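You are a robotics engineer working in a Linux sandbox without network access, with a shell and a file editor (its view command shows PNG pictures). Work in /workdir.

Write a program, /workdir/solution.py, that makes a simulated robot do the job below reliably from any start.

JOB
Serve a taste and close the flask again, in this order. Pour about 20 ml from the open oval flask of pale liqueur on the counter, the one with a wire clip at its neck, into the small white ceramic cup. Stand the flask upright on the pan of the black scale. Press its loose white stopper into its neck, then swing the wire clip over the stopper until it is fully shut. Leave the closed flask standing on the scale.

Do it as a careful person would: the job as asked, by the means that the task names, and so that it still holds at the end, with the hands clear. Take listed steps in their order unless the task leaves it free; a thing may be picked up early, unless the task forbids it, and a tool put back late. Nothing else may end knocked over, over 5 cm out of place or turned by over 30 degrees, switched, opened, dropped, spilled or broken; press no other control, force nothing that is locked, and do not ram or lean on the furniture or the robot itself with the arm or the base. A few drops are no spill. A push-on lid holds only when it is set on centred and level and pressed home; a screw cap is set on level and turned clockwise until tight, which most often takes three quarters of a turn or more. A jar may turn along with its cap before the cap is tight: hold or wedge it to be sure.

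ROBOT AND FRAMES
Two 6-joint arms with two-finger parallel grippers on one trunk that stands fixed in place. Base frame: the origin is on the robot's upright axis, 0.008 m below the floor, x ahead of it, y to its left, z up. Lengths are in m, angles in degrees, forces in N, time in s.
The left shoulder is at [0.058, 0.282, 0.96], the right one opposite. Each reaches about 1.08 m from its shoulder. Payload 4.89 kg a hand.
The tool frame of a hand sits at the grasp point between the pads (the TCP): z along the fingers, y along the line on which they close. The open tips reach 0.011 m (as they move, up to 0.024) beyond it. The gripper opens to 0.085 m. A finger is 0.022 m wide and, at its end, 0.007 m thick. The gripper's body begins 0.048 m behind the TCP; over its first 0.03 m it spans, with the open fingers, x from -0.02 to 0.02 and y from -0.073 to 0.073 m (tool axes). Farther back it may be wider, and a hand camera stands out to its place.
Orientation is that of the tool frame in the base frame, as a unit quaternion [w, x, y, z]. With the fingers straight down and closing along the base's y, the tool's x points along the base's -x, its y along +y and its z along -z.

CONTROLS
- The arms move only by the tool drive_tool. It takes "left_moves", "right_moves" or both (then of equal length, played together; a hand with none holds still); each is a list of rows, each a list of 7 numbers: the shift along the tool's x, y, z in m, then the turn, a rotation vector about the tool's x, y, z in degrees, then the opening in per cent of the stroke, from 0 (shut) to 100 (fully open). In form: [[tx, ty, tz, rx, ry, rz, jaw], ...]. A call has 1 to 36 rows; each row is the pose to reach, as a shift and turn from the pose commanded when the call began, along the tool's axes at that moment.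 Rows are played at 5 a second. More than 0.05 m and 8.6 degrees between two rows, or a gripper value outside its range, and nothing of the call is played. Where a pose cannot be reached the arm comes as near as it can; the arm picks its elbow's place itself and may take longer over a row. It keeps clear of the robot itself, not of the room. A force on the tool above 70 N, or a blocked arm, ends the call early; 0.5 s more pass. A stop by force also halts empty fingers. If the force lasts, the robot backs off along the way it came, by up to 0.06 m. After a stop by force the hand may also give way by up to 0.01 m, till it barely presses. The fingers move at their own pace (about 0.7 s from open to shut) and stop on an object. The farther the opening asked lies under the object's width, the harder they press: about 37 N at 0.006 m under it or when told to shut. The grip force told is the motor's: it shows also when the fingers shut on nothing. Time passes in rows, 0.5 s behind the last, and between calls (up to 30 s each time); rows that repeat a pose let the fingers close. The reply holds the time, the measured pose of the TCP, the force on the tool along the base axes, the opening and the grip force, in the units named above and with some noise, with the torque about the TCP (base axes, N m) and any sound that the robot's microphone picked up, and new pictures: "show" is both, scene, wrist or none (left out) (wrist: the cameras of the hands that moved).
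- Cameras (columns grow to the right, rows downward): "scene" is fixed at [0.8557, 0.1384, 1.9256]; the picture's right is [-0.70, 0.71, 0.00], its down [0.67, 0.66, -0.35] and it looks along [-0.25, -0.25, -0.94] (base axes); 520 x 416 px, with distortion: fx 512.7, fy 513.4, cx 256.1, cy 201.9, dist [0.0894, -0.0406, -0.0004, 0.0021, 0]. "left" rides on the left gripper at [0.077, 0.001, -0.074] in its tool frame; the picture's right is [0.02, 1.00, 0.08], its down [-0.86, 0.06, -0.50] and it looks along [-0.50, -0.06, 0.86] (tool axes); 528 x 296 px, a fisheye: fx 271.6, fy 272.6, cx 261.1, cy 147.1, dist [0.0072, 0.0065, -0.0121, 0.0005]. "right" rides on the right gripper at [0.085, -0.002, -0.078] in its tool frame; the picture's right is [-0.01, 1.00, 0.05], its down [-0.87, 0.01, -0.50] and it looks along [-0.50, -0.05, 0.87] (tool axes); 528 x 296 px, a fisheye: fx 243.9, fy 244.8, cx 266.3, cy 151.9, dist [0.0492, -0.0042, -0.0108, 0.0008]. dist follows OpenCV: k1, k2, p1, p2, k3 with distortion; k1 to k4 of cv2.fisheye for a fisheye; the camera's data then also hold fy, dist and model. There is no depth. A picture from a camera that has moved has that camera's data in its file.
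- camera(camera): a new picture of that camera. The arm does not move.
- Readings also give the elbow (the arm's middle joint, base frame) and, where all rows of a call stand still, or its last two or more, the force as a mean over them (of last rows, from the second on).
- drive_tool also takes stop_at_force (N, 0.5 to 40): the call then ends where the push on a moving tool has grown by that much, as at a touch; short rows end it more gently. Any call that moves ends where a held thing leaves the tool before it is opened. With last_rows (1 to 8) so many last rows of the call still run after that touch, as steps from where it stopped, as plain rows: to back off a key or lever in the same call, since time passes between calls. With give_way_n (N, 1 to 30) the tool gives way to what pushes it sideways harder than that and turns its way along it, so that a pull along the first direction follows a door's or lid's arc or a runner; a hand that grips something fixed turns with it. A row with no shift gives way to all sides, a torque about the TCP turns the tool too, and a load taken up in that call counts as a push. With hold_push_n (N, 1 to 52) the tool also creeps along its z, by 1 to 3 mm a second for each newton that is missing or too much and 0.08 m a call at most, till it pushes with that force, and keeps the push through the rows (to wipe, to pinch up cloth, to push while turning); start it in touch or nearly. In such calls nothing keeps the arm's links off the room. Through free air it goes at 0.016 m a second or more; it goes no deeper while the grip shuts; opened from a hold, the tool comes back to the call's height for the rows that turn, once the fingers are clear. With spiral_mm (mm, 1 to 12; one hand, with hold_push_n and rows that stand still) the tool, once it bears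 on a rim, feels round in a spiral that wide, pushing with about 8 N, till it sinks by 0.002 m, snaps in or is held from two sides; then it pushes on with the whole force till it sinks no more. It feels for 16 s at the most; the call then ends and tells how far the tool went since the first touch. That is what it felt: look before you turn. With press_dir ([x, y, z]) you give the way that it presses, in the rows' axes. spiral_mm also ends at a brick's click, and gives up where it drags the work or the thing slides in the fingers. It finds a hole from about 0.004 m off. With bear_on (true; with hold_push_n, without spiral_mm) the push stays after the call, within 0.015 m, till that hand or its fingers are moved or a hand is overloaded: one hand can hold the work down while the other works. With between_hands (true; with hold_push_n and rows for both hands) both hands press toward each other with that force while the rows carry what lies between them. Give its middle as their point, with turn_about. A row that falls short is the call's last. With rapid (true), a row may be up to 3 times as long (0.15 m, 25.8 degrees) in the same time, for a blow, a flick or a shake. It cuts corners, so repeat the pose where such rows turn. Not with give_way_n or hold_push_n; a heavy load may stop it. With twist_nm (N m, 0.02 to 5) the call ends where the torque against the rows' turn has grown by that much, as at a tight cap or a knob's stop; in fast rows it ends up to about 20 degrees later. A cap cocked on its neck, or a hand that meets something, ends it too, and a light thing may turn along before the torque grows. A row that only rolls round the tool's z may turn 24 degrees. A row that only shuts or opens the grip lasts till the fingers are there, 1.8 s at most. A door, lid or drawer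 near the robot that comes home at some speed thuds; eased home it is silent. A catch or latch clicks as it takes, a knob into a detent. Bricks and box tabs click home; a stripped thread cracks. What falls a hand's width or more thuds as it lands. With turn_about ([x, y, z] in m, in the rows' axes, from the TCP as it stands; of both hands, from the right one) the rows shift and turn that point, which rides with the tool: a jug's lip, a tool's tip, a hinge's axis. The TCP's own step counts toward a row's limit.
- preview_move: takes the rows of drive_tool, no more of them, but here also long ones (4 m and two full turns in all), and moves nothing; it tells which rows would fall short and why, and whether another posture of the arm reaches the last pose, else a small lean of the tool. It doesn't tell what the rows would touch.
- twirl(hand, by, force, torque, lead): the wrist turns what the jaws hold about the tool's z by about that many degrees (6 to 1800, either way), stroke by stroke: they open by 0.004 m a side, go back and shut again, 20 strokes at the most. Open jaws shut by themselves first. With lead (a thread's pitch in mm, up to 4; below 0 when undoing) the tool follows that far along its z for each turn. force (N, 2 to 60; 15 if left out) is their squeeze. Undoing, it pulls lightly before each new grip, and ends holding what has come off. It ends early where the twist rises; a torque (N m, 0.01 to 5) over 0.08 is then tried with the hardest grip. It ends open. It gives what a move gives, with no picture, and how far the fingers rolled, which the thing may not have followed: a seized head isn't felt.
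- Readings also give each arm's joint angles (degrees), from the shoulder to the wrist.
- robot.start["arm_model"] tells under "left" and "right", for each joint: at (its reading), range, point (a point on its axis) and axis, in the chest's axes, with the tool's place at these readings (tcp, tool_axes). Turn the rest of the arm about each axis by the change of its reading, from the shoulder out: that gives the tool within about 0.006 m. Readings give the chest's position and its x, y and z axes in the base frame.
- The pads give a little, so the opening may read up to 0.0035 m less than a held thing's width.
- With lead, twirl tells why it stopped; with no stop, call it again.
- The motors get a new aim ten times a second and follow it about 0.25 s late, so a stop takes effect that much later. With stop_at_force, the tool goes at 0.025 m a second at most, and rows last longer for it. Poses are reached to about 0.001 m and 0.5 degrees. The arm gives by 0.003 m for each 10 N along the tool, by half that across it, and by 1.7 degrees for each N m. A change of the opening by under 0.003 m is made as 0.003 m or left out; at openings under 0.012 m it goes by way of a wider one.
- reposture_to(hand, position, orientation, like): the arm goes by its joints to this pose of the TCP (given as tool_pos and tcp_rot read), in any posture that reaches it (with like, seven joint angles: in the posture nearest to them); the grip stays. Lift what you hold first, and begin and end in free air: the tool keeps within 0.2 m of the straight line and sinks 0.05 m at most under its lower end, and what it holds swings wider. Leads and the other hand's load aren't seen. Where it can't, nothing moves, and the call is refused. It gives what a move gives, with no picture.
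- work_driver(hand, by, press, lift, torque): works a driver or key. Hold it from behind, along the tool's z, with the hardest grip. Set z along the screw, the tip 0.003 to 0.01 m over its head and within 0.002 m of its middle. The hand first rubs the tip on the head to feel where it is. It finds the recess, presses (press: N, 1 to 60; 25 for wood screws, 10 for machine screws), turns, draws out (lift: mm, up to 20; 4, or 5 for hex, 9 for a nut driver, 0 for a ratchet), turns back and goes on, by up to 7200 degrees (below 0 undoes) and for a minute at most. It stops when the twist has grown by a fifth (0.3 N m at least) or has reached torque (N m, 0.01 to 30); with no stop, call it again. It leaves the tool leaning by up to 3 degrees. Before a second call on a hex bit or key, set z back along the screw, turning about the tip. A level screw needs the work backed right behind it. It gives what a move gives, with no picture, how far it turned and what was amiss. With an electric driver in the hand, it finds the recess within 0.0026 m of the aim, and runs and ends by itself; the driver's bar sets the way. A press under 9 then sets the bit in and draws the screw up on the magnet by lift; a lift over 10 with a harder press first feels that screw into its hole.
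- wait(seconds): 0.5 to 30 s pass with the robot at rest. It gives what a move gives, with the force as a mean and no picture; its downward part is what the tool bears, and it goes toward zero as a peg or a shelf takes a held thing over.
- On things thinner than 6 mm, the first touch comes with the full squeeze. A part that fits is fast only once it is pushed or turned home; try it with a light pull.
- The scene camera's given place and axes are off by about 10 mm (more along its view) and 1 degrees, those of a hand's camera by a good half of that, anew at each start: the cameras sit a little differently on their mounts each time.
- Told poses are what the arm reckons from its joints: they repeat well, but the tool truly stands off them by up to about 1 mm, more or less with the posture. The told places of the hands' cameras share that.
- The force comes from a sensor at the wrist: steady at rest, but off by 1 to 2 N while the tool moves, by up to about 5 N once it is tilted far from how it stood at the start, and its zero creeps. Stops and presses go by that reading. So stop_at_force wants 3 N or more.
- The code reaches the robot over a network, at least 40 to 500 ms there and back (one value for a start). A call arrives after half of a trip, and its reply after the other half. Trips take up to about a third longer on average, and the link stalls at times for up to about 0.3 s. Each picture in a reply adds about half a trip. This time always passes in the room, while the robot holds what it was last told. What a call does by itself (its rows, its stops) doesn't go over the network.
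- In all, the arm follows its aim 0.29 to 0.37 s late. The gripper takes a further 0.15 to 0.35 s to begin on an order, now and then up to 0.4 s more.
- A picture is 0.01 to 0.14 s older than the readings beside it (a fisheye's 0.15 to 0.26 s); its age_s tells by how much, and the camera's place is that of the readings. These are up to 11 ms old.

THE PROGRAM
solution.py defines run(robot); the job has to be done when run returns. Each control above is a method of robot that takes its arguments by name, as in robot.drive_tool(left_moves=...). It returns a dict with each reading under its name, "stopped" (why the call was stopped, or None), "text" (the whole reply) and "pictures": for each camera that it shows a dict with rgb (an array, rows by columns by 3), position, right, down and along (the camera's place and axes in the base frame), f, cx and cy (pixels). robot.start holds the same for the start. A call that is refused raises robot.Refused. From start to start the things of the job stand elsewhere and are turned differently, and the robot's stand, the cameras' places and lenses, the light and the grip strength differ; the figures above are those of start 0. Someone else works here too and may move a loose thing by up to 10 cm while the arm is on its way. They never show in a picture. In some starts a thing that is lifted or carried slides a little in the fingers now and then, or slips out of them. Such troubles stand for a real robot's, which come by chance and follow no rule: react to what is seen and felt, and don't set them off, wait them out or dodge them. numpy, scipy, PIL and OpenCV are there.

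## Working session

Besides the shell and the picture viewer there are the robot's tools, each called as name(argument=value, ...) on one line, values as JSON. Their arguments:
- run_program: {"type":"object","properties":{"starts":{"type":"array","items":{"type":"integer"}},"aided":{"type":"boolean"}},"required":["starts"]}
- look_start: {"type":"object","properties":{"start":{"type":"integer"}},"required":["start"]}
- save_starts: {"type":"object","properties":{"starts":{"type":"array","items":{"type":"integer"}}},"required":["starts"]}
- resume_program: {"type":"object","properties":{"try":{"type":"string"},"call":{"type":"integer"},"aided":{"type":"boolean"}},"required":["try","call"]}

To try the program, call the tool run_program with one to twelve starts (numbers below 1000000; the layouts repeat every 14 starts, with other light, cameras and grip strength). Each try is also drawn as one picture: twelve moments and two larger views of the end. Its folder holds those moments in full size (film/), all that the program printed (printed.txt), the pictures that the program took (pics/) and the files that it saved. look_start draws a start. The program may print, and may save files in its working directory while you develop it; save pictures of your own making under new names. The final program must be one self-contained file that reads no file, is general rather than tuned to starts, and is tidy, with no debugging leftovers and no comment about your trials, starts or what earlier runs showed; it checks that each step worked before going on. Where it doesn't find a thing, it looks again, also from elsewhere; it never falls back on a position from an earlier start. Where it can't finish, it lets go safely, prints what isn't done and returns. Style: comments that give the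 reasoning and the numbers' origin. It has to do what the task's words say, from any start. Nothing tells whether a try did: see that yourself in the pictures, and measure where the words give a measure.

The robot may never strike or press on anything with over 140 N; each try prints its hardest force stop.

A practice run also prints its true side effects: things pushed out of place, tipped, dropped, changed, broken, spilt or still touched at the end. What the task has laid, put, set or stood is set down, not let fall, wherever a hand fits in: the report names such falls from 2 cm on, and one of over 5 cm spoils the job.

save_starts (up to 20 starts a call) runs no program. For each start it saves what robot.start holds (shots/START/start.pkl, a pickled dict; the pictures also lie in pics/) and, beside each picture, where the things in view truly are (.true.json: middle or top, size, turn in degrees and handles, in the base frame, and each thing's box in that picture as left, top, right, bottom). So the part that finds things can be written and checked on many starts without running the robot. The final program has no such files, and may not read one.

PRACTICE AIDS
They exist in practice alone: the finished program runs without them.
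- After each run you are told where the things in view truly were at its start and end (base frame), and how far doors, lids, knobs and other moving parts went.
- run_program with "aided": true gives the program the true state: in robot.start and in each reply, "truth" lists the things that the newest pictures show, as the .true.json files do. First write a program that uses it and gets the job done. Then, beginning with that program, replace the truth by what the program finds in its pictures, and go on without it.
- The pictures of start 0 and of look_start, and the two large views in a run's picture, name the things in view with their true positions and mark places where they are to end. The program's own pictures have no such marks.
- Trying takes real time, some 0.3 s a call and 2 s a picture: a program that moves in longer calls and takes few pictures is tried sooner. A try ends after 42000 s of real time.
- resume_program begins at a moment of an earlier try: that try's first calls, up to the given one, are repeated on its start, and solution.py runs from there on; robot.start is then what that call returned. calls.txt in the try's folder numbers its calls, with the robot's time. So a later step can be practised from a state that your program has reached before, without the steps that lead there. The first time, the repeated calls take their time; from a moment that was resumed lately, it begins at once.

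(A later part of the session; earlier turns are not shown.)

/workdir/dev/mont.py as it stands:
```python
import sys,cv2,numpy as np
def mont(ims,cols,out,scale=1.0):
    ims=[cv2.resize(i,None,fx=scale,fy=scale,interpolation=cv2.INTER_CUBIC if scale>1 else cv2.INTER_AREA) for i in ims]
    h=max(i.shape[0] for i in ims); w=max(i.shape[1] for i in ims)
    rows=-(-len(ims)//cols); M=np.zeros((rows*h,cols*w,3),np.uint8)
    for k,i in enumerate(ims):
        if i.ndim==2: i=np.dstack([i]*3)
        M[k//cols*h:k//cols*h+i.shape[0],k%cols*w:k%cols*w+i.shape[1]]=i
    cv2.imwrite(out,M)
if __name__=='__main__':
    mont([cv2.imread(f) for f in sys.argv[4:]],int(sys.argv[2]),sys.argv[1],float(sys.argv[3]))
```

```bash
cd /workdir && cat src/50_room.py src/60_plan.py
```

```text
# ------------------------------------------------------------------------ looking and travelling

# Poses (x, y, z, yaw, pitch) of the right hand for the first look round; the left mirrors them.
# They stay 0.1 m above the flask, and turn the hand widely, which the calibration needs.
SURVEY = [(0.58, -0.22, 1.17, 200, 108), (0.8, -0.27, 1.17, 250, 110), (0.64, 0.0, 1.17, 165, 100),
          (0.76, -0.1, 1.15, 90, 50), (0.62, -0.22, 1.15, 50, 35)]
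ASIDE = (0.42, -0.38, 1.22, 180, 90)
AMPLE = 0.025                                    # a margin beyond which more is no better
Lookout = namedtuple("Lookout", "pose flipped eye margin")


class Room:
    """What is known of the counter and the things on it, and how a hand gets about there."""

    def __init__(self, robot):
        self.robot, readings = robot, dict(robot.start)
        self.left, self.right = self.arms = [Arm(robot, s, readings) for s in ("left", "right")]
        self.cameras = {"left": Camera((0.006, 0.6)), "right": Camera((0.006, 0.6)),
                        "scene": Camera((0.011, 1.0))}
        self.mounts = {}                         # each hand's camera in its tool frame
        self.counter = USUAL_HEIGHT
        self.things = {}                         # by name; what a hand carries is not among them
        self.pan_on_scale = np.eye(4)
        self.clutter = np.zeros((0, 4))

    def other(self, arm):
        return self.right if arm is self.left else self.left

    @property
    def pan(self):
        return self.things["scale"].pose @ self.pan_on_scale

    def look(self, arm=None):
        """A new picture from this hand's camera, or from the scene camera."""
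        name = arm.side if arm else "scene"
        picture = self.robot.camera(camera=name)["pictures"][name]
        bare = np.vstack([each.spheres(load=np.zeros((0, 4))) for each in self.arms])
        return View(self.cameras[name], picture, bare)

    def obstacles(self, *without):
        return np.vstack([thing.spheres() for name, thing in self.things.items()
                          if name not in without] + [np.zeros((0, 4))])

    def margin(self, arm, poses, flipped, obstacles, gap=None, load=None):
        """The least room that these tool poses leave; 5 degrees at a joint count as 1 cm."""
        least = AMPLE
        for pose in poses:
            joints = arm.solve(pose, flipped)
            if arm.leeway(joints) <= 0:
                return -1.0
            spheres = arm.spheres(joints, gap, load)
            own = spheres[:len(spheres) - len(arm.load if load is None else load)]
            # The other things are known only roughly: they make a way worse, but never bar it.
            least = min(least, 0.002 * arm.leeway(joints), gap_between(spheres, obstacles),
                        (own[:, 2] - own[:, 3]).min() - self.counter,
                        max(0.004, 0.01 + gap_between(spheres, self.clutter) / 2))
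        return least

    def travel(self, arm, goal, flipped=None, pace=BRISK, upright=False, past=()):
        """Move a hand through free air: directly, else over the top, else by way of its home.

        `past` names things that it may come close to."""
        if flipped not in (None, arm.flipped):
            self.travel(arm, arm.home)
            arm.reposture(arm.home, flipped)
        obstacles = np.vstack([self.obstacles(*past), self.other(arm).spheres()])
        ends = [arm.pose, goal]
        enough = min(0.018, self.margin(arm, ends, arm.flipped, obstacles) - 0.002)
        routes = [ends]
        for via, height in itertools.product(([], [arm.home]), (0.12, 0.18, 0.24, 0.31)):
            first, last = (shifted(end, UP * max(0, self.counter + height - end[2, 3]))
                           for end in ends)
            routes.append([ends[0], first, *via, last, goal])
        best = (-1.0, None)
        for route, link in itertools.product(routes, [straight] + [arm.swing] * (not upright)):
            path = [pose for a, b in zip(route, route[1:]) for pose in link(a, b, pace)]
            margin = self.margin(arm, path, arm.flipped, obstacles)
            if margin > 0:                       # a detour of a metre has to gain 4 mm
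                best = max(best, (margin - len(path) * pace[0] / 400, path), key=lambda pair: pair[0])
            if margin > max(enough, 0):
                break
        if best[1] is None:
            raise Trouble(f"the {arm.side} hand finds no free way")
        stopped = arm.follow(best[1] + [goal])
        if stopped or apart(arm.pose, goal)[0] > 0.006:
            raise Trouble(f"the {arm.side} hand didn't arrive: {stopped or 'it fell short'}")

    def lookouts(self, arm, target, distance, elevations, obstacles, postures):
        """Free poses from which this hand's camera looks straight at the target."""
        for flipped, elevation, yaw, roll in itertools.product(
                postures, elevations, range(0, 360, 20), range(0, 360, 45)):
            eye = backed(tool_pose(target, yaw, elevation), distance)
            pose = eye @ make_pose(rotation=UP * roll) @ np.linalg.inv(self.mounts[arm.side])
            margin = self.margin(arm, [pose], flipped, obstacles)
            if margin > 0.012 and pose[0, 3] > AREA_X[0]:
                yield Lookout(pose, flipped, eye[:3, 3], margin)

    def look_round(self, arm, target, count):
        """Pictures of the target from sides that differ as much as this hand can manage."""
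        obstacles = np.vstack([self.obstacles(), self.other(arm).spheres()])
        # High enough for the flask to pass under the hand, wherever it may have been put.
        choice = [lookout for distance in (0.34, 0.44) for lookout in self.lookouts(
            arm, target, distance, (45, 65), obstacles, [arm.flipped])
            if lookout.pose[2, 3] > self.counter + 0.26 and lookout.margin > 0.02]
        views = [self.look()]
        while choice and len(views) <= count:
            eyes = [unit(view.place - target) for view in views]
            merits = [cdist([unit(each.eye - target)], eyes).min() - 2 * math.dist(each.eye, target)
                      - apart(arm.pose, each.pose)[1] / 400 for each in choice]
            self.travel(arm, choice.pop(int(np.argmax(merits))).pose)
            views.append(self.look(arm))
        return views

    def survey(self):
        """Look at the counter from ten hand poses and the scene camera, and find everything."""
        def visit(arm, x, y, z, yaw, pitch):
            if arm.move(tool_pose((x, y * arm.sign, z), yaw * arm.sign, pitch), BRISK):
                raise Trouble(f"the {arm.side} hand met something on its look round")

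        for arm in self.arms:
            visit(arm, *ASIDE)
        views = [self.look()]
        for arm in self.arms:
            for numbers in SURVEY:
                visit(arm, *numbers)
                views.append(self.look(arm))
            self.mounts[arm.side] = np.linalg.inv(arm.pose) @ views[-1].told
            arm.move(arm.home, BRISK)
        self.counter = calibrate(views, list(self.cameras.values()))
        self.mounts = {side: told @ self.cameras[side].error for side, told in self.mounts.items()}
        missing = [shape for shape in (SCALE, FLASK, CUP, STOPPER) if not self.find(shape, views)]
        for shape in missing:
            self.find_anew(shape, np.array([np.mean(AREA_X), 0, self.counter]), self.arms)
        self.clutter = other_things(views, self.counter, self.things.values())

    def find(self, shape, views):
        """Search these pictures for a thing, on the counter and on the pan, and note it."""
        heights = (0,) if shape is SCALE else (0, SCALE_HEIGHT)
        found = [search(shape, views, self.counter + height) for height in heights]
        found = [thing for thing in found if thing]
        if found:
            self.things[shape.name] = thing = max(found, key=lambda each: each.support)
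            if shape is SCALE:
                self.pan_on_scale = np.linalg.inv(thing.pose) @ pan_of(thing, views)
        return bool(found)

    def find_anew(self, shape, near, arms):
        """Look for a thing from several sides, with one hand after the other."""
        views = []
        for arm, height in itertools.product(arms, (0.05, 0.12)):
            views += self.look_round(arm, near + UP * height, 4)
            self.travel(arm, arm.home)
            if self.find(shape, views):
                return
        raise Trouble(f"the {shape.name} is not to be found")

    def confirm(self, name, arm):
        """Whether this hand's camera shows a thing where it was; if not, it is found anew."""
        known, turns = self.things[name], len(SIGNS[name].yaws) > 1
        seen = fit(known, [self.look(arm), self.look()], (0.008, 0.008, 0, 0, 0, 6 * turns, 0))
        distance, angle = apart(known.pose, seen.pose)
        if seen.support > SIGNS[name].least and distance < 0.006 and angle < 6:
            self.things[name] = seen
            return True
        print(f"The {name} is not where it was; looking for it.")
        self.travel(arm, arm.home)
        self.find_anew(known.shape, known.pose[:3, 3], [arm])
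        return False


# ------------------------------------------------------------------------------------ planning

# The flask is gripped across its thin side where it is widest. Steeper than 20 degrees, the
# hand's camera would meet the neck.
GRIP_HEIGHT, GRIP_PITCHES, GRIP_OPENING = 0.078, (18, 10, 2), 0.07
APPROACH = 0.12                                  # from where the camera sees all of the flask
FIRST_TILT, LAST_TILT = 56, 112                  # even a brimful flask pours nothing at the first
# The stopper is taken 60 degrees steep, which the right arm can keep all the way to the pan. With
# the TCP this far above the stopper's foot, the finger tips end 2 mm above the plug.
STEEP, STOPPER_GRIP = 60, (-0.003, 0, 0.0335)
BODY_HOLD, LIP_HOLD = 0.1, 0.17                  # heights at which the left hand holds the flask
CLOSED_HEIGHT = FLASK_HEIGHT + STOPPER_HEIGHT - PLUG_LENGTH
FORK_GAP = 0.0265                                # clears the stopper, but not the clip's wires

Grip = namedtuple("Grip", "arm flipped flask")   # the flask's pose is in the tool frame
Pour = namedtuple("Pour", "yaw lean")            # which way the flask tips, and how the hand slopes


def holding(grip, flask_pose):
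    """The tool pose that brings the gripped flask to this pose."""
    return flask_pose @ np.linalg.inv(grip.flask.pose)


def flask_grips(room):
    """The ways to grip the standing flask, each with its margin."""
    flask = room.things["flask"]
    for arm, way, pitch, flipped in itertools.product(
            room.arms, (0, 180), GRIP_PITCHES, (True, False)):
        pose = flask.pose @ tool_pose(UP * GRIP_HEIGHT * flask.size, way, pitch)
        poses = [backed(pose, back) for back in np.linspace(0, APPROACH, 5)]
        margin = room.margin(arm, poses + [shifted(pose, UP * 0.08)], flipped,
                             room.obstacles("flask"), GRIP_OPENING)
        if margin > 0.003 and not len(arm.load):
            yield Grip(arm, flipped, flask.at(np.linalg.inv(pose) @ flask.pose)), margin


def pour_pose(room, grip, pour, tilt):
    """The tool pose with the flask's lip over the cup, as low as flask and hand allow.

    The flask tips away from its clip, which so stays on top, and by `lean` away from the hand,
    which so stays clear of the counter."""
    cup, flask = room.things["cup"], grip.flask
    way = heading(90 - math.copysign(pour.lean, flask.pose[2, 0]))
    pose = make_pose(rotation=UP * (pour.yaw - yaw_of(way))) @ make_pose(
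        rotation=np.cross(UP, way) * tilt)
    lip = apply(pose, (UP * FLASK_HEIGHT + way * LIP_RADIUS) * flask.size)
    rim = cup.spot(UP * CUP_HEIGHT)
    # The stream leaves the lip at a crawl and lands about 6 mm farther on.
    tool = holding(grip, shifted(pose, rim - heading(pour.yaw) * 0.006 - lip))
    spheres = placed(tool, np.vstack([flask.spheres(), hand_spheres(FLASK_THICKNESS)]))
    beside = np.linalg.norm(spheres[:, :2] - rim[:2], axis=1) - spheres[:, 3] - CUP_RADIUS
    floor = np.interp(beside, (0, 0.025), (rim[2] + 0.005, room.counter + SCALE_HEIGHT))
    return shifted(tool, UP * (floor + spheres[:, 3] - spheres[:, 2]).max())


def pour_start(room, grip, pour):
    """The tool pose with the flask upright, from which it is tipped about the grip."""
    pose = pour_pose(room, grip, pour, 0)
    pose[:3, 3] = pour_pose(room, grip, pour, FIRST_TILT)[:3, 3] + UP * 0.05
    return pose


def plan_pour(room, grips):
    """The roomiest way to pour at which the other hand sees the level: grip, pour, lookout."""
    ways = []
    for (grip, margin), lean, yaw in itertools.product(grips, (25, 12), range(0, 360, 10)):
        pour = Pour(yaw, lean)
        if grip.arm.leeway(grip.arm.solve(pour_pose(room, grip, pour, 90), grip.flipped)) <= 0:
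            continue
        poses = [pour_pose(room, grip, pour, tilt) for tilt in np.linspace(FIRST_TILT, 104, 4)]
        poses += straight(poses[0], pour_start(room, grip, pour), (0.1, 30))
        room_left = [room.margin(grip.arm, [pose], grip.flipped, room.obstacles("flask", "cup"),
                                 FLASK_THICKNESS, grip.flask.spheres()) for pose in poses]
        merit = min(margin, *room_left) + np.mean([margin, *room_left]) / 2 + lean / 1e4
        if min(room_left) > 0.003:
            ways.append((merit, grip, pour, poses))
    best = (0.0, None)
    for merit, grip, pour, poses in sorted(ways, key=lambda way: -way[0]):
        if merit <= best[0]:
            break
        sight, lookout = plan_watch(room, grip, pour, poses)
        best = max(best, (merit * sight, (grip, pour, lookout)), key=lambda pair: pair[0])
    return best[1]


def plan_watch(room, grip, pour, poses):
    """The other hand's best lookout on the cup's far wall, and how good it is (0 to 1)."""
    cup, watcher = room.things["cup"], room.other(grip.arm)
    pourer = [grip.arm.spheres(grip.arm.solve(pose, grip.flipped), FLASK_THICKNESS,
                               grip.flask.spheres()) for pose in poses]
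    obstacles = np.vstack([room.obstacles("flask"), *pourer])
    target = cup.spot(UP * CUP_HEIGHT) - heading(pour.yaw) * 0.03        # the neck is to show too
    best = (0.0, 0.0, None)
    # From under 60 degrees the rim hides the level; from over 75 the wall shrinks to nothing.
    for distance in (0.19, 0.24, 0.32):
        for lookout in room.lookouts(watcher, target, distance, (52, 60, 68), obstacles, (False, True)):
            steep = math.degrees(math.asin(unit(lookout.eye - cup.spot(UP * 0.024))[2]))
            if not 60 < steep < 72:
                continue
            _, in_sight = wall_in_sight(cup, (0.012, 0.024), lookout.eye, np.vstack(pourer[1:4]))
            sight = min(1, in_sight.sum(axis=1).min() / 9) * min(1, lookout.margin / 0.02)
            merit = (sight + in_sight.mean() / 2 - distance - 0.05 * (lookout.flipped != watcher.flipped)
                     - apart(watcher.home, lookout.pose)[1] / 2000)
            if sight > 0.5 and merit > best[0]:
                best = (merit, sight, lookout)
        if best[1] == 1:
            break
    return best[1:]


class Closing:
    """The hands' poses for closing the standing flask.

    The left hand comes level along the clip's hinge; the right one comes steeply across it."""

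    def __init__(self, room, flask):
        self.flask = flask
        wide = flask.pose[:3, 0]
        self.hinge = yaw_of(wide * np.sign(wide @ (flask.pose[:3, 3] - room.left.shoulder)))
        self.yaw = self.hinge + 90
        self.shutting = heading(yaw_of(wide) + 90)           # the way the clip's bar ends its swing
        self.pushed = self.shutting @ heading(self.yaw) > 0  # or is it pulled from the far side?

    def hold(self, height):
        # With the finger tips, 12 mm short of the TCP: that leaves more room for the right hand.
        return backed(tool_pose(self.flask.spot(UP * height), self.hinge, 0), 0.012)

    def seat(self, stopper_in_hand):
        """The tool pose with the stopper's plug just at the mouth."""
        pose = tool_pose(self.flask.spot(UP * FLASK_HEIGHT), self.yaw, STEEP)
        return pose @ make_pose(-stopper_in_hand[:3, 3])

    def pinch(self, angle):
        """The pads on the clip's corners. They grip the last 9 mm of its side wires."""
        wire = clip_wire(angle)
        middle = wire.mean(axis=0) + (wire[1] - wire[0]) * (0.5 - 0.0045 / CLIP_REACH)
        return backed(tool_pose(self.flask.spot(middle), self.yaw, STEEP), 0.014)

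    def fork(self, beyond):
        """The fingers behind the clip's corners, this far past the neck's axis."""
        pose = tool_pose(self.flask.spot(UP * CLOSED_HEIGHT) + self.shutting * beyond, self.yaw, 65)
        # They push with the front edge of their tips, or pull with their backs 4 mm above those.
        return pose @ make_pose((-0.011, 0, -0.022) if self.pushed else (0.011, 0, -0.02))

    def margin(self, room):
        """The least room that the two arms have for all this."""
        obstacles, none = room.obstacles("flask", "stopper"), np.zeros((0, 4))
        holds = [backed(self.hold(height), back)
                 for height in (BODY_HOLD, LIP_HOLD) for back in (0, 0.04, 0.08)]
        works = [self.pinch(CLIP_OPEN), self.fork(-0.02), self.fork(0.03),
                 shifted(self.fork(0), UP * 0.04)]
        return min(room.margin(room.left, holds, True, obstacles, 0.06, none),
                   room.margin(room.right, works, False, obstacles, 0.04, none))


def setting_margin(room, grip, flask_pose):
    """The room for setting the gripped flask down at this pose and drawing the hand back."""
    tool = holding(grip, flask_pose)
    return min(room.margin(grip.arm, [backed(tool, back) for back in (0, 0.04, 0.08)], grip.flipped,
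                           room.obstacles("flask"), GRIP_OPENING, np.zeros((0, 4))),
               room.margin(grip.arm, [shifted(tool, UP * 0.05)], grip.flipped,
                           room.obstacles("flask"), FLASK_THICKNESS, grip.flask.spheres()))


def plan_stand(room, grip):
    """A pose on the pan that this grip reaches and where the flask can be closed, or None.

    It is as near the pan's middle as the left arm's reach allows; 4 cm off, the foot is still
    1 cm inside the pan's edge."""
    middle = room.pan[:3, 3]
    outward = yaw_of(middle - room.left.shoulder)
    best = (-1.0, None)
    for off, turn, way in itertools.product(np.arange(5) * 0.01, range(-20, 41, 5), (0, 180)):
        pose = make_pose(middle - heading(outward) * off, UP * (outward + turn + way))
        margin = setting_margin(room, grip, pose)
        if margin > 0.002:
            margin = min(margin, Closing(room, grip.flask.at(pose)).margin(room), 0.014)
        if margin > 0.002:
            best = max(best, (margin - off / 8 - abs(turn) / 3e4, pose), key=lambda pair: pair[0])
    return best[1]


def plan_rest(room, grip):
    """A free pose on the counter where this grip can leave the flask and either hand can take it.

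    It lies no nearer to the robot than the other things do, so that it is on the counter."""
    places = np.array([thing.pose[:3, 3] for thing in room.things.values()])
    best = (0.003, None)
    for x, y, yaw in itertools.product(places[:, 0].min() + np.arange(4) * 0.04,
                                       np.linspace(-0.2, 0.2, 9), range(0, 360, 30)):
        pose = make_pose((x, y, room.counter), UP * yaw)
        margin = min(gap_between(grip.flask.at(pose).spheres(), room.obstacles("flask")) / 2,
                     setting_margin(room, grip, pose))
        merit = margin * (2 + abs(heading(yaw)[0]) - 2 * abs(y) - x) / 2
        best = max(best, (merit, pose), key=lambda pair: pair[0])
    if best[1] is None:
        raise Trouble("there is no free place for the flask")
    return best[1]
```

```bash
cd /workdir && cat src/70_job.py; cat dev/rec.py dev/x_weigh.py
```

```text
# ------------------------------------------------------------------------------------- the job

TASTE = 20.0                                     # ml
NOTHING = np.zeros((0, 4))


class Job:
    """The steps. Each one checks its result, and can be begun again after a Trouble."""

    def __init__(self, robot):
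        self.room = Room(robot)
        self.left, self.right = self.room.arms
        self.grip = None                         # on the flask, while it is carried
        self.stopper = None                      # in the right hand's frame, while it is carried
        self.taken = {}                          # what is carried, as it stood before

    # ---- the flask

    def take_flask(self, choose):
        """Lift the flask with the grip that `choose` picks from a list. If none suits it, the
        flask is first moved to a handier place."""
        for _ in range(5):
            grips = sorted(flask_grips(self.room), key=lambda pair: -pair[1])
            if not grips:
                raise Trouble("no hand can grip the flask where it stands")
            grip = choose(grips)
            if self.lift_flask(grip or grips[0][0]):
                if grip:
                    return
                self.set_flask_down(plan_rest(self.room, self.grip))
        raise Trouble("the flask could not be gripped as needed")

    def lift_flask(self, grip):
        room, arm = self.room, grip.arm
        arm.grip(GRIP_OPENING)
        room.travel(arm, backed(holding(grip, room.things["flask"].pose), APPROACH), grip.flipped)
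        for back in (APPROACH / 2, 0):
            if not room.confirm("flask", arm):
                return False
            arm.move(backed(holding(grip, room.things["flask"].pose), back))
        self.clasp(arm, FLASK_THICKNESS * grip.flask.size, "flask")
        self.grip, self.taken["flask"] = grip, room.things.pop("flask")
        arm.load = grip.flask.spheres()
        self.carry(shifted(arm.pose, UP * 0.04), SLOW)
        return True

    @staticmethod
    def clasp(arm, width, name):
        """Shut the fingers on a thing, the last bit from near by so as not to knock it."""
        arm.grip(width + 0.009)
        if not -0.005 < arm.grip(0) - width < 0.003:         # the pads give by up to 3.5 mm
            arm.grip(width + 0.025)
            raise Trouble(f"the fingers didn't get hold of the {name}")

    def carry(self, pose, pace):
        stopped = self.grip.arm.move(pose, pace)
        if stopped:
            raise Trouble(f"carrying the flask ended early: {stopped}")

    def track_flask(self, views):
        """Note how the flask now sits between the pads, along which it can slide and turn."""
        tool = self.grip.arm.pose
        thought = self.grip.flask.at(tool @ self.grip.flask.pose)
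        seen = fit(thought, views, (0.01, 0.001, 0.01, 0, 10, 0, 0))
        ends = (0 * UP, FLASK_HEIGHT * UP)
        off = np.linalg.norm(seen.spot(ends) - thought.spot(ends), axis=1).max()
        if seen.support > SIGNS["flask"].least and off > 0.003:
            self.grip = self.grip._replace(flask=seen.at(np.linalg.inv(tool) @ seen.pose))
            self.grip.arm.load = self.grip.flask.spheres()
            return True
        return False

    def set_flask_down(self, pose):
        room, arm = self.room, self.grip.arm
        other = room.other(arm)
        room.travel(other, other.home)
        room.travel(arm, shifted(holding(self.grip, pose), UP * 0.04), pace=CALM, upright=True)
        self.track_flask(room.look_round(other, pose[:3, 3] + UP * 0.13, 2) + [room.look(arm)])
        tool = holding(self.grip, pose)
        self.carry(shifted(tool, UP * 0.015), SLOW)
        # Down at 5 mm a second till the surface has taken over the flask's weight of about 4 N.
        if not arm.follow([shifted(tool, UP * z) for z in np.arange(0.014, -0.015, -0.001)],
                          stop_at_force=4):
            raise Trouble("the flask met no surface to stand on")
        arm.grip(arm.gap + 0.006)                # it settles on its foot, still caged
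        arm.grip(GRIP_OPENING)
        room.things["flask"], self.grip, arm.load = self.grip.flask.at(pose), None, NOTHING
        arm.move(backed(arm.pose, 0.08))
        stands = room.confirm("flask", other)
        for each in (other, arm):
            room.travel(each, each.home)
        if not stands:
            raise Trouble("the flask didn't stay where it was set down")

    # ---- pouring

    def pour(self):
        room = self.room

        def choose(grips):                       # if possible one that also reaches the pan
            plan = (plan_pour(room, [pair for pair in grips if plan_stand(room, pair[0]) is not None])
                    or plan_pour(room, grips))
            return plan and plan[0]

        for _ in range(4):
            if not self.grip:
                self.take_flask(choose)
            plan = plan_pour(room, [(self.grip, AMPLE)])
            if not plan:
                self.set_flask_down(plan_rest(room, self.grip))
                continue
            (arm, _, _), pour, lookout = plan
            watcher = room.other(arm)
            # High at first, in case the cup is no longer where it was seen.
            room.travel(arm, shifted(pour_start(room, self.grip, pour), UP * 0.01), pace=CALM, upright=True)
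            watcher.grip(STROKE)
            room.travel(watcher, lookout.pose, lookout.flipped)
            if room.confirm("cup", watcher):
                print(f"Poured about {self.fill_cup(pour, watcher):.0f} ml.")
                return
        raise Trouble("no way to pour was found")

    def read_cup(self, view):
        cup = fit(self.room.things["cup"], [view], (0.003, 0.003, 0, 0, 0, 0, 0))
        if cup.support < SIGNS["cup"].least:
            raise Trouble("the cup is no longer under the flask")
        volume = millilitres(cup, view, placed(self.grip.arm.pose, self.grip.arm.load))
        if volume is None:
            raise Trouble("the level in the cup can't be seen")
        return volume

    def fill_cup(self, pour, watcher):
        """Tip the flask in small steps, each time letting the thin stream run out.

        Near level, a degree gives up to 9 ml, most of it within 3 s; at 70 degrees only 2 ml."""
        room, tilt, volume = self.room, FIRST_TILT, 0.0
        self.track_flask([room.look(watcher), room.look(self.grip.arm), room.look()])
        try:
            while volume < TASTE - 0.7 and tilt < LAST_TILT:
                self.carry(pour_pose(room, self.grip, pour, tilt), CALM)
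                room.robot.wait(seconds=2.0 if volume else 0.5)
                view = room.look(watcher)
                if self.track_flask([view]):
                    tilt -= 1.5                  # its tilt is now known less well
                before, volume = volume, self.read_cup(view) or volume
                if not volume:
                    tilt += np.interp(tilt, (64, 80), (4, 0.8))
                elif volume - before < 1.2:
                    tilt += np.clip((TASTE - volume) / 14, 0.12, 0.5)
        finally:
            # The lip stays over the cup till the last drop is in.
            self.grip.arm.follow([pour_pose(room, self.grip, pour, max(tilt - back, FIRST_TILT))
                                  for back in (3, 7, 11, 15, 19, 22, 24)])
            self.carry(pour_start(room, self.grip, pour), CALM)
        volume = self.read_cup(room.look(watcher))
        if volume < TASTE - 2.5:
            raise Trouble(f"the cup holds only about {volume:.0f} ml")
        return volume

    # ---- onto the scale

    def stand(self):
        room = self.room

        def choose(grips):
            return next((grip for grip, _ in grips if plan_stand(room, grip) is not None), None)

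        if self.grip and plan_stand(room, self.grip) is None:
            self.set_flask_down(plan_rest(room, self.grip))
        if not self.grip:
            flask = room.things["flask"]
            if self.on_pan() and Closing(room, flask).margin(room) > 0:
                return
            self.take_flask(choose)
        self.set_flask_down(plan_stand(room, self.grip))

    def on_pan(self):
        x, y, z = np.abs(step_between(self.room.pan, self.room.things["flask"].pose)[0])
        return max(x, y) < 0.052 and z < 0.008   # the pan's half, less the foot's

    # ---- the stopper

    def take_stopper(self, yaw_at_flask):
        room, arm = self.room, self.right

        def grasp(yaw):
            spot = make_pose(room.things["stopper"].pose[:3, 3], UP * yaw)
            return spot @ tool_pose(STOPPER_GRIP, 0, STEEP)

        def merit(yaw):
            rooms = [room.margin(arm, [backed(grasp(yaw), back)], False, room.obstacles("stopper"))
                     for back in (0, 0.02, 0.04, 0.07)]
            return min(rooms) + np.mean(rooms) + heading(yaw) @ heading(yaw_at_flask) / 500

        arm.grip(0.044)
        for _ in range(4):
            yaw = max(range(0, 360, 10), key=merit)
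            if merit(yaw) < 0:
                raise Trouble("the right hand has no room to take the stopper")
            room.travel(arm, backed(grasp(yaw), 0.07), flipped=False)
            if room.confirm("stopper", arm):
                arm.move(backed(grasp(yaw), 0.03))
                if room.confirm("stopper", arm):
                    break
        else:
            raise Trouble("the stopper doesn't stay in one place")
        arm.move(grasp(yaw), SLOW, stop_at_force=5)
        self.clasp(arm, 2 * STOPPER_RADIUS, "stopper")
        stopper = self.taken["stopper"] = room.things.pop("stopper")
        self.stopper = stopper.at(np.linalg.inv(arm.pose) @ make_pose(stopper.pose[:3, 3], UP * yaw))
        arm.load = self.stopper.spheres()
        if arm.nudge(UP * 0.04):
            raise Trouble("the stopper slipped out")

    def steady_flask(self, height, width):
        """Hold the standing flask with the left hand, or it would tip under the right one's push."""
        room, arm = self.room, self.left
        arm.grip(0.06)
        room.travel(arm, backed(Closing(room, room.things["flask"]).hold(height), 0.08), flipped=True)
        if not room.confirm("flask", arm):
            raise Trouble("the flask was moved")
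        arm.move(Closing(room, room.things["flask"]).hold(height))
        self.clasp(arm, width * room.things["flask"].size, "flask")

    def release_flask(self):
        self.left.grip(self.left.gap + 0.005)    # it settles on its foot, still caged
        self.left.grip(0.06)
        self.left.move(backed(self.left.pose, 0.08))

    def measure_flask(self, views):
        """Where the held flask is, to a millimetre; the grip may have leant it by a degree."""
        flask = fit(self.room.things["flask"], views, (0.004, 0.004, 0, 1.5, 1.5, 4, 0))
        if flask.support < SIGNS["flask"].least:
            raise Trouble("the flask's neck can't be seen")
        return Closing(self.room, flask)

    def plug(self):
        room, arm = self.room, self.right
        self.stand()
        closing = Closing(room, room.things["flask"])
        if not self.stopper:
            self.take_stopper(closing.yaw)
        # From just short of the mouth, one picture shows both it and the stopper from above.
        short = UP * 0.03 - heading(closing.yaw) * 0.035
        room.travel(arm, shifted(closing.seat(self.stopper.pose), short), pace=CALM)
        self.steady_flask(BODY_HOLD, FLASK_THICKNESS)
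        self.insert(short)

    def insert(self, short):
        room, arm = self.room, self.right
        view = room.look(arm)
        closing = self.measure_flask([view, room.look(self.left)])
        seen = fit(self.stopper.at(arm.pose @ self.stopper.pose), [view], (0.006, 0, 0, 0, 0, 0, 0))
        _dbg('stopper in hand', step_between(arm.pose @ self.stopper.pose, seen.pose)[0], seen.support, 'flask', closing.flask.support, closing.flask.spot(UP * 0.182), closing.flask.spot(UP * 0.091))  # DEBUG
        if seen.support > 0.15:
            self.stopper = seen.at(np.linalg.inv(arm.pose) @ seen.pose)
        seat = closing.seat(self.stopper.pose)
        arm.move(shifted(seat, UP * 0.02), SLOW)
        arm.move(shifted(seat, UP * 0.002), SLOW, stop_at_force=3)
        arm.heard = ""
        reply = arm.drive([arm.row()] * 4, hold_push_n=25, spiral_mm=4, press_dir=(-seat[2, :3]).tolist())
        _dbg(arm.heard, (arm.pose - seat)[:3, 3], arm.read("force"), [l for l in reply['text'].split('\n') if not l.startswith(('left_','right_','chest'))])  # DEBUG
        if "snap" not in arm.heard:
            arm.nudge(UP * 0.03)
            raise Trouble("the stopper didn't snap in")
        arm.grip(0.044)
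        self.stopper, arm.load = None, NOTHING
        arm.move(shifted(seat, short), SLOW)

    # ---- the clip

    def clip_angle(self, views):
        """The clip's angle at which the flask's shape lies best on these pictures."""
        flask = self.room.things["flask"]

        def support(angle):
            return fit(Thing(flask_shape(angle), flask.pose, flask.size), views,
                       (0.001, 0.001, 0, 0, 0, 0, 0), rounds=(1,)).support

        rough = max(range(0, 100, 6), key=support)
        return max(range(max(0, rough - 4), rough + 5), key=support)

    def swing_clip(self, closing, angle):
        """Pinch the clip by its corners and lead it up its arc till it bears on the stopper."""
        arm = self.right
        arm.grip(CLIP_WIDTH + 0.012)
        above = closing.pinch(angle)
        above[2, 3] = arm.pose[2, 3]
        arm.move(above)
        arm.move(closing.pinch(angle), SLOW, stop_at_force=5)
        free = arm.force()
        self.clasp(arm, CLIP_WIDTH * closing.flask.size, "clip")
        angles = np.linspace(angle, 6, math.ceil(angle / 8) + 1)
        for here, there in zip(angles, angles[1:]):
            step = (closing.pinch(there) - closing.pinch(here))[:3, 3]
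            push = arm.read("force") - free
            _dbg('swing', here, push @ unit(step), push, arm.gap)  # DEBUG
            if push @ unit(step) < -8 or np.linalg.norm(push) > 25:
                break
            # Yield across the arc by about as much as the two arms bend: 0.25 mm per newton.
            arm.nudge(step + 0.00025 * (push - unit(step) * (push @ unit(step))))
        arm.grip(CLIP_WIDTH + 0.012)
        arm.nudge(UP * 0.035)

    def press_clip(self, closing):
        """Press the clip over the stopper till it clicks, which takes up to 50 N. The left hand
        holds against that right under the stopper. Both arms bend, so both advance."""
        left, right, way = self.left, self.right, closing.shutting
        right.grip(FORK_GAP * closing.flask.size)
        right.move(shifted(closing.fork(-0.02), UP * 0.03))
        right.move(closing.fork(-0.02), SLOW, stop_at_force=5)
        free = right.force()
        right.heard = ""
        right.move(closing.fork(-0.003), (0.002, 1), stop_at_force=3)

        def advance(steps):
            rows = {}
            for arm, sign in ((right, 1), (left, -1)):
                axes = arm.pose[:3, :3]
                # The push twists the left wrist and pads by 0.3 degrees a step; turn against it.
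                turn = np.cross(way, UP) * 0.3 * (arm is left)
                rows[f"{arm.side}_moves"] = [arm.row(sign * 0.0015 * step * way @ axes, step * turn @ axes)
                                             for step in steps]
            return right.note(self.room.robot.drive_tool(**rows))["stopped"]

        done = 0
        while "click" not in right.heard and done < 26 and math.dist(right.read("force"), free) < 60:
            done += 1
            if advance([1, 1]):
                break
            _dbg('press', done, (right.read("force") - free) @ way, right.read("force") - free, (right.pose - closing.fork(0))[:3, 3] @ way, left.gap)  # DEBUG
        if done:
            advance(-np.arange(1, done + 1))
        right.nudge(-way * 0.008)
        right.nudge(UP * 0.04)
        return "click" in right.heard

    def shut_clip(self):
        room = self.room
        closing = Closing(room, room.things["flask"])
        if self.left.opening:                    # begun again: both hands are at home
            room.travel(self.right, shifted(closing.fork(0), UP * 0.05), flipped=False)
            self.steady_flask(BODY_HOLD, FLASK_THICKNESS)
        views = [room.look(self.right), room.look(self.left)]
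        angle = self.clip_angle(views)
        room.things["flask"].shape = flask_shape(angle)
        if angle > 15:
            self.swing_clip(self.measure_flask(views), angle)
        room.things["flask"].shape = flask_shape(5)
        self.release_flask()
        angle = self.clip_angle([room.look(self.left)])
        if angle > 20:
            raise Trouble("the clip didn't stay up")
        self.steady_flask(LIP_HOLD, 2 * LIP_RADIUS)
        clicked = self.press_clip(self.measure_flask([room.look(self.right), room.look(self.left)]))
        self.release_flask()
        angle = self.clip_angle([room.look(self.left)])
        if not clicked and angle > 2:
            raise Trouble("the clip didn't click shut")

    def withdraw(self):
        for arm in (self.right, self.left):
            self.room.travel(arm, arm.home)




# ---- dev harness
import pickle as _pk, inspect as _ins
np.set_printoptions(precision=4, suppress=True, linewidth=170)
class _Rec:
    def __init__(s, robot):
        s._r = robot; s.start = robot.start; s.Refused = robot.Refused; s.log = [('start', {}, dict(robot.start), [])]; s.truth = {}
        s._t(robot.start)
    def _t(s, r):
        for th in r.get('truth') or []: s.truth[th['name']] = th
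    def __getattr__(s, name):
        f = getattr(s._r, name)
        def call(**kw):
            r = f(**kw); s._t(r)
            fr = _ins.currentframe(); st = []
            while fr: st.append(fr.f_code.co_name); fr = fr.f_back
            s.log.append((name, kw, r, st[1:8])); return r
        return call
    def save(s): _pk.dump(s.log, open('log.pkl', 'wb'))
import traceback, os
_FL,_CU,_ST='large clip top flask','ceramic tasting cup','bottle stopper'
def _err(robot,thing):
    nm={'flask':_FL,'cup':_CU,'stopper':_ST}.get(thing.shape.name); t=robot.truth.get(nm)
    if not t: return ''
    c=thing.spot(UP*t['size'][2]/2); tilt=math.degrees(math.acos(min(1,thing.pose[2,2])))
    return 'err %s tilt %.1f/%s'%(np.round((c-t['centre'])*1000,1),tilt,t['tilt'])+(' yaw %.1f'%((yaw_of(thing.pose[:,0])-t['yaw']+180)%360-180) if nm==_FL and tilt<30 else '')
def _state(job):
    T=lambda t:t and (t.shape.name,t.pose,t.size)
    r=job.room
    return dict(cams={k:c.__dict__ for k,c in r.cameras.items()},room={k:getattr(r,k) for k in('mounts','counter','pan_on_scale','clutter')},things={k:T(t) for k,t in r.things.items()},
        taken={k:T(t) for k,t in job.taken.items()},stopper=T(job.stopper),grip=job.grip and (job.grip.arm.side,job.grip.flipped,T(job.grip.flask)),arms=[(a.opening,a.load) for a in r.arms])
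def _restore(job,d,k):
    S=_pk.load(open(f'/workdir/{d}/state{k}.pkl','rb')); r=job.room
    T=lambda t:t and Thing({s.name:s for s in(FLASK,CUP,STOPPER,SCALE)}[t[0]],*t[1:])
    for k,c in r.cameras.items(): c.__dict__.update(S['cams'][k])
    r.__dict__.update(S['room']); r.things={k:T(t) for k,t in S['things'].items()}; job.taken={k:T(t) for k,t in S['taken'].items()}; job.stopper=T(S['stopper'])
    if S['grip']: job.grip=Grip(getattr(r,S['grip'][0]),S['grip'][1],T(S['grip'][2]))
    for a,(o,l) in zip(r.arms,S['arms']): a.opening,a.load=o,l
    r.left.force()
_LOG=[]
def _dbg(*a): _LOG.append(' '.join(str(x) for x in a))
def _hook(robot,jobs):
    def wrap(cls,name,after=None,before=None):
        f=getattr(cls,name)
        def g(self,*a,**k):
            if before: before(self,*a)
            try: r=f(self,*a,**k)
            except Exception as e:
                _dbg(len(robot.log)-1,name,'RAISED',repr(e)); raise
            if after: after(self,r,*a)
            return r
        g.__name__=name; setattr(cls,name,g)
    n=lambda:len(robot.log)-1
    wrap(Room,'confirm',lambda s,r,name,*a:_dbg(n(),'confirm',name,r,'sup %.2f'%s.things[name].support,_err(robot,s.things[name])))
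    wrap(Job,'track_flask',lambda s,r,*a:_dbg(n(),'track',r,np.round(s.grip.flask.pose[:3,3]*1000,1),_err(robot,s.grip.flask.at(s.grip.arm.pose@s.grip.flask.pose))))
    wrap(Job,'measure_flask',lambda s,r,*a:_dbg(n(),'measure sup %.2f'%r.flask.support,_err(robot,r.flask)))
    wrap(Job,'clip_angle',lambda s,r,*a:_dbg(n(),'clip',r,robot.truth.get('wire clip',{}).get('now')))
    wrap(Job,'read_cup',lambda s,r,*a:_dbg(n(),'cup',r,'tilt %.1f'%math.degrees(math.acos(min(1,(s.grip.arm.pose@s.grip.flask.pose)[2,2])))))
    wrap(Room,'survey',lambda s,r:_pk.dump(({k:c.__dict__ for k,c in s.cameras.items()},s.counter),open('cal.pkl','wb')))
    wrap(Job,'__init__',lambda s,r,*a:jobs.append(s))
    for st in('pour','stand','plug','shut_clip','press_clip','swing_clip','insert','fill_cup'):
        if hasattr(Job,st): wrap(Job,st,before=lambda s,*a,st=st:(_dbg(n(),'STEP',st),_pk.dump(_state(s),open(f'state{n()}.pkl','wb'))))
def _main(robot,body):
    robot=_Rec(robot); _hook(robot,[])
    try: body(robot)
    except Exception: print(traceback.format_exc()[-700:])
    finally: robot.save(); open('debug.txt','w').write('\n'.join(_LOG)+'\n')
def _weigh(job):
    room=job.room; arm=room.right; sc=room.things['scale']
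    disp=sc.spot(np.array([-np.sign(room.pan_on_scale[0,3])*0.085,0,0.018]))
    L=[l for l in room.lookouts(arm,disp,0.25,(45,),np.vstack([room.obstacles(),room.left.spheres()]),[arm.flipped]) if l.margin>0.02]
    l=min(L,key=lambda l:l.eye[0]+apart(arm.pose,l.pose)[1]/1000); room.travel(arm,l.pose); v=room.look(arm)
    g=np.stack(np.meshgrid(np.linspace(0.025,-0.025,50),np.linspace(0.045,-0.045,90),indexing='ij'),-1); ax=unit(room.pan[:3,3]-sc.spot(UP*0.018))
    cv2.imwrite('w%03d.png'%len(room.robot.log),v.at(v.rgb,disp+g[...,:1]*ax+g[...,1:]*np.cross(UP,ax))[...,::-1]); room.travel(arm,arm.home)
def _body(robot):
    job=Job(robot); job.room.survey(); job.stand(); _weigh(job); job.pour(); job.stand(); _weigh(job); job.plug(); job.shut_clip(); job.withdraw()
def run(robot): _main(robot,_body)
```

```bash
cd /workdir && cat runs/019_start15/debug.txt | cut -c1-200; cat runs/019_start15/printed.txt | tail -20; ls runs/019_start15; cat dev/t_pour.py dev/load.py dev/calls.py
```

```text
25 STEP stand
31 confirm flask True sup 0.26 err [ 0.5 -0.  -0.3] tilt 0.0/0 yaw -0.4
34 confirm flask True sup 0.16 err [ 1.6 -1.3 -0.3] tilt 0.0/0 yaw -1.8
46 track True [-78.7   0.3   6.2] err [ 1.5 -2.1 -1.2] tilt 1.4/0 yaw -1.3
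53 confirm flask True sup 0.40 err [-0.   0.2 -0.3] tilt 0.0/0 yaw -1.0
58 STEP pour
64 confirm flask True sup 0.29 err [-1.2 -0.8 -0.3] tilt 0.0/0 yaw -0.6
67 confirm flask True sup 0.24 err [-2.1 -0.5 -0.3] tilt 0.0/0 yaw -1.6
78 confirm cup True sup 0.62 err [-0.3  0.7  0. ] tilt 0.0/0
78 STEP fill_cup
81 track True [-80.2   0.4   5.6] err [ 0.2 -0.3 -3.2] tilt 1.3/0 yaw -0.0
84 track True [-78.4  -1.3   2.8] err [-1.3  0.1 -1.7] tilt 56.7/57
84 cup 0.0 tilt 56.7
87 track False [-78.4  -1.3   2.8] err [-1.2  0.1 -1.3] tilt 58.7/58
87 cup 0.0 tilt 58.7
90 track False [-78.4  -1.3   2.8] err [-0.8  0.7 -1.5] tilt 62.3/62
90 cup 0.0 tilt 62.3
93 track False [-78.4  -1.3   2.8] err [-0.6  0.4 -1.6] tilt 66.6/66
93 cup 0.0 tilt 66.6
96 track False [-78.4  -1.3   2.8] err [-0.9 -0.  -1.3] tilt 70.1/70
96 cup 0.0 tilt 70.1
99 track False [-78.4  -1.3   2.8] err [-0.3  0.  -1.2] tilt 72.9/73
99 cup 0.0 tilt 72.9
102 track False [-78.4  -1.3   2.8] err [-1.   0.3 -1.3] tilt 75.1/75
102 cup 0.0 tilt 75.1
105 track False [-78.4  -1.3   2.8] err [-1.3  0.1 -1.5] tilt 76.7/77
105 cup 0.0 tilt 76.7
108 track False [-78.4  -1.3   2.8] err [-0.7  0.1 -1.6] tilt 78.4/78
108 cup 0.0 tilt 78.4
111 track False [-78.4  -1.3   2.8] err [-1.4 -0.4 -1.6] tilt 79.4/79
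111 cup 0.0 tilt 79.4
114 track False [-78.4  -1.3   2.8] err [-1.3 -0.  -1.2] tilt 80.1/80
114 cup 0.0 tilt 80.1
117 track False [-78.4  -1.3   2.8] err [-0.9 -0.  -1.1] tilt 81.2/81
117 cup 0.0 tilt 81.2
120 track False [-78.4  -1.3   2.8] err [-0.7 -0.4 -1.3] tilt 81.6/81
120 cup 0.0 tilt 81.6
123 track False [-78.4  -1.3   2.8] err [-1.1  0.2 -1.3] tilt 83.2/83
123 cup 0.0 tilt 83.2
126 track False [-78.4  -1.3   2.8] err [-1.2  0.2 -0.7] tilt 83.2/83
126 cup 0.0 tilt 83.2
129 track False [-78.4  -1.3   2.8] err [-0.8 -0.5 -0.9] tilt 84.5/84
129 cup 1.6514566382804448 tilt 84.5
132 track False [-78.4  -1.3   2.8] err [-0.3 -0.1 -1.4] tilt 84.3/84
132 cup 1.6514566382804448 tilt 84.3
135 track True [-75.2   0.9   2.3] err [-0.6  2.8  1.7] tilt 84.9/85
135 cup 4.09829529734867 tilt 84.9
138 track False [-75.2   0.9   2.3] err [-0.2  2.9  1.6] tilt 83.3/83
138 cup 4.09829529734867 tilt 83.3
141 track False [-75.2   0.9   2.3] err [-0.9  2.3  1.8] tilt 83.6/84
141 cup 5.0401261802659345 tilt 83.6
144 track False [-75.2   0.9   2.3] err [-0.2  3.   1.3] tilt 84.4/84
144 cup 7.5188622827107015 tilt 84.4
147 track False [-75.2   0.9   2.3] err [-0.2  3.   1.4] tilt 84.4/84
147 cup 8.549329079806085 tilt 84.4
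150 track False [-75.2   0.9   2.3] err [0.  3.  1.6] tilt 84.8/85
150 cup 10.390857764255781 tilt 84.8
153 track False [-75.2   0.9   2.3] err [-0.8  3.1  0.9] tilt 85.1/85
153 cup 13.10710135393109 tilt 85.1
156 track False [-75.2   0.9   2.3] err [-0.6  2.5  1.3] tilt 84.8/85
156 cup 14.503458376072931 tilt 84.8
159 track False [-75.2   0.9   2.3] err [0.1 2.9 1.8] tilt 84.8/85
159 cup 15.069213403026419 tilt 84.8
162 track False [-75.2   0.9   2.3] err [-0.1  2.4  1.3] tilt 85.0/85
162 cup 15.639112379178032 tilt 85.0
165 track False [-75.2   0.9   2.3] err [0.  2.5 1.5] tilt 85.4/85
165 cup 16.791402663647066 tilt 85.4
168 track False [-75.2   0.9   2.3] err [-0.2  2.5  1.8] tilt 86.1/86
168 cup 18.255344578829863 tilt 86.1
171 track False [-75.2   0.9   2.3] err [-0.3  2.5  1.6] tilt 85.7/86
171 cup 17.082088829798856 tilt 85.7
174 track False [-75.2   0.9   2.3] err [-0.2  3.3  1.5] tilt 85.9/86
174 cup 20.65270243184038 tilt 85.9
177 cup 19.4455087897961 tilt 0.3
177 STEP stand
185 track True [-79.2   0.6   9.4] err [ 1.7 -2.  -1.3] tilt 1.5/0 yaw -0.4
192 confirm flask True sup 0.38 err [ 0.3 -0.7 -0.3] tilt 0.0/0 yaw -1.9
197 STEP plug
197 STEP stand
203 confirm stopper True sup 0.65 err [ 0.1 -0.1  0.5] tilt 0.0/0
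206 confirm stopper True sup 0.61 err [0.6 0.2 0.5] tilt 0.0/0
217 confirm flask True sup 0.29 err [-1.  -0.5 -0.3] tilt 0.0/0 yaw -2.7
220 STEP insert
222 measure sup 0.25 err [ 0.7 -1.2 -0.3] tilt 1.3/0 yaw -0.3
stopper in hand [ 0.0009 -0.     -0.    ] 0.47447046637535095 flask 0.25271472334861755 [ 0.8547 -0.233   1.0503] [ 0.8567 -0.2332  0.9597]
 snap [ 0.0016  0.0016 -0.0048] [-0.3  0.5  2.8] ['time_s: 437.4', "right joints allow a turn about the tool's z of: [40.0, -300.0]", 'the right tool went since the first touch: [0.0017, 0.0012, -0.00
227 STEP shut_clip
229 clip 85 85.0
229 measure sup 0.27 err [-0.4  0.3 -0.3] tilt 0.5/0 yaw -1.1
229 STEP swing_clip
swing 85.0 0.9800163919273678 [ 1.37 -2.03  1.11] 0.0328
swing 77.81818181818181 -5.032670853098382 [ 1.07 -2.83 -4.79] 0.0328
swing 70.63636363636364 -8.55410743678031 [ 0.37 -3.93 -8.09] 0.0328
243 clip 12 82.3
247 confirm flask True sup 0.19 err [-1.1  1.5 -0.3] tilt 0.0/0 yaw -5.1
251 shut_clip RAISED Trouble("the fingers didn't get hold of the flask")
[ WARN:0@186.946] global loadsave.cpp:1063 imwrite_ Unsupported depth image for selected encoder is fallbacked to CV_8U.
Poured about 19 ml.
                                                                                                            ~~~~~~~~~~~~~^^
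  File "solution.py", line 1501, in g
    try: r=f(self,*a,**k)
           ~^^^^^^^^^^^^^
  File "solution.py", line 1442, in shut_clip
    self.steady_flask(LIP_HOLD, 2 * LIP_RADIUS)
    ~~~~~~~~~~~~~~~~~^^^^^^^^^^^^^^^^^^^^^^^^^^
  File "solution.py", line 1311, in steady_flask
    self.clasp(arm, width * room.things["flask"].size, "flask")
    ~~~~~~~~~~^^^^^^^^^^^^^^^^^^^^^^^^^^^^^^^^^^^^^^^^^^^^^^^^^
  File "solution.py", line 1141, in clasp
    raise Trouble(f"the fingers didn't get hold of the {name}")
<run_path>.Trouble: the fingers didn't get hold of the flask

cal.pkl
calls.txt
debug.txt
film
film.png
log.pkl
pics
printed.txt
solution.py
state177.pkl
state197.pkl
state220.pkl
state227.pkl
state229.pkl
state25.pkl
state58.pkl
state78.pkl
w058.png
w197.png
import sys; sys.path.insert(0,'dev')
from load import *
ims=[]; N=int(os.environ.get('N',14))
for d in sys.argv[1:]:
    views,cams,h,truth,log=load_log(d)
    V=[v for v in views if 'read_cup' in v.st]
    for v in V[-N:]:
        P=true_pose(v,CU); P[2,3]=h; T=fit(Thing(CUP,P),[v],(0.004,0.004,0,0,0,0,0))
        im=crop(v,T.spot([0,0,0.045]),0.04,200); ml=millilitres(T,v,np.zeros((0,4))); cv2.putText(im,'%.1f'%(-1 if ml is None else ml),(5,20),0,0.7,(0,0,255),2); ims.append(im); print("%.1f"%(-1 if ml is None else ml),end=" ")
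mont(ims,7,'pics/m.png')
import glob,sys,pickle,json
sys.path.insert(0,'/workdir/dev')
from mont import mont
for _f in sorted(glob.glob('/workdir/src/*.py')): exec(compile(open(_f).read(),_f,'exec'),globals())
np.set_printoptions(precision=4,suppress=True,linewidth=170)
import os,time
def run_dir(n,prefix=('016','017')):
    return [d for p in prefix for d in glob.glob(f'/workdir/runs/{p}_start{n}')][0]
def new_cams(): return dict(left=Camera((0.006,0.6)),right=Camera((0.006,0.6)),scene=Camera((0.011,1.0)))
def load_log(d,cal=True):
    log=pickle.load(open(d+'/log.pkl','rb')); rd={}; truth={}; views=[]
    cams=new_cams(); h=None
    if cal:
        c,h=pickle.load(open(d+'/cal.pkl','rb'))
        for k in cams: cams[k].__dict__.update(c[k])
    arms=[Arm(None,s,rd) for s in('left','right')]
    for k,(name,kw,r,st) in enumerate(log):
        rd.update(r)
        for th in r.get('truth') or []: truth[th['name']]=th
        if name=='camera':
            c=kw['camera']; v=View(cams[c],r['pictures'][c],np.vstack([a.spheres() for a in arms])); v.truth=dict(truth); v.rd=dict(rd); v.st=st; v.k=k; v.name=c; views.append(v)
    return views,cams,h,truth,log
def u8(v): return np.ascontiguousarray(np.clip(v.rgb if hasattr(v,'rgb') else v,0,255).astype(np.uint8)[...,::-1])
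FL,CU,ST,CL,PA='large clip top flask','ceramic tasting cup','bottle stopper','wire clip','kitchen scale pan'
def crop(v,centre,half,size=220,marks=(),img=None,aspect=1.0):
    """upright pinhole crop round a 3-D centre"""
    c=np.array(centre,float); a=unit(c-v.place); r=unit(np.cross(a,UP)); dn=np.cross(a,r); W=int(size*aspect)
    g=(np.indices((size,W)).transpose(1,2,0)-[(size-1)/2,(W-1)/2])*2*half/size
    im=u8(v.at(v.rgb if img is None else img,c+g[...,:1]*dn+g[...,1:]*r)); D=np.linalg.norm(c-v.place)
    for pts,col in marks:
        q=np.reshape(pts,(-1,3))-v.place; q=q*(D/(q@a))[:,None]
        for x,y in zip(q@r*size/2/half+(W-1)/2,q@dn*size/2/half+(size-1)/2):
            if 0<=round(x)<W and 0<=round(y)<size: im[round(y),round(x)]=col
    return im
def load_old(d,n):
    cams=new_cams(); c,h=pickle.load(open(run_dir(n)+'/cal.pkl','rb')); views=[]
    for k in cams: cams[k].__dict__.update(c[k])
    for s in pickle.load(open(d+'/shots.pkl','rb')):
        arms=[Arm(None,a,s['read']) for a in('left','right')]
        v=View(cams[s['cam']],s['pic'],np.vstack([a.spheres() for a in arms])); v.truth=s['truth']; v.rd=s['read']; v.name=s['cam']; v.tag=s['tag']; views.append(v)
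    return views,h
def true_pose(v,name):
    t=v.truth[name]; return make_pose((*t['centre'][:2],t['foot_top_z'][0]),(0,0,t['yaw']))
import sys; sys.path.insert(0,'dev')
from load import *
log=pickle.load(open(sys.argv[1]+'/log.pkl','rb')); a,b=int(sys.argv[2]),int(sys.argv[3]); rd={}
for k,(n,kw,r,st) in enumerate(log):
    rd.update(r)
    if a<=k<=b:
        sides=[s for s in('left','right') if s+'_moves' in kw or kw.get('hand')==s]; o=''
        for s in sides:
            A=Arm(None,s,rd); p=A.pose; o+=' %s n%d %s y%.0f p%.0f gap %.4f F%s'%(s[0],len(kw.get(s+'_moves',[])),np.round(p[:3,3],3),yaw_of(p[:,2]),-np.degrees(np.arcsin(p[2,2])),A.gap,A.read('force'))
        print(k,rd['time_s'],n[:5],kw.get('camera',''),'<'.join(x for x in st if x not in('drive','follow','run','<module>','main'))[:34],o,(r.get('stopped') or '')[:70],r.get('heard') or '')
```

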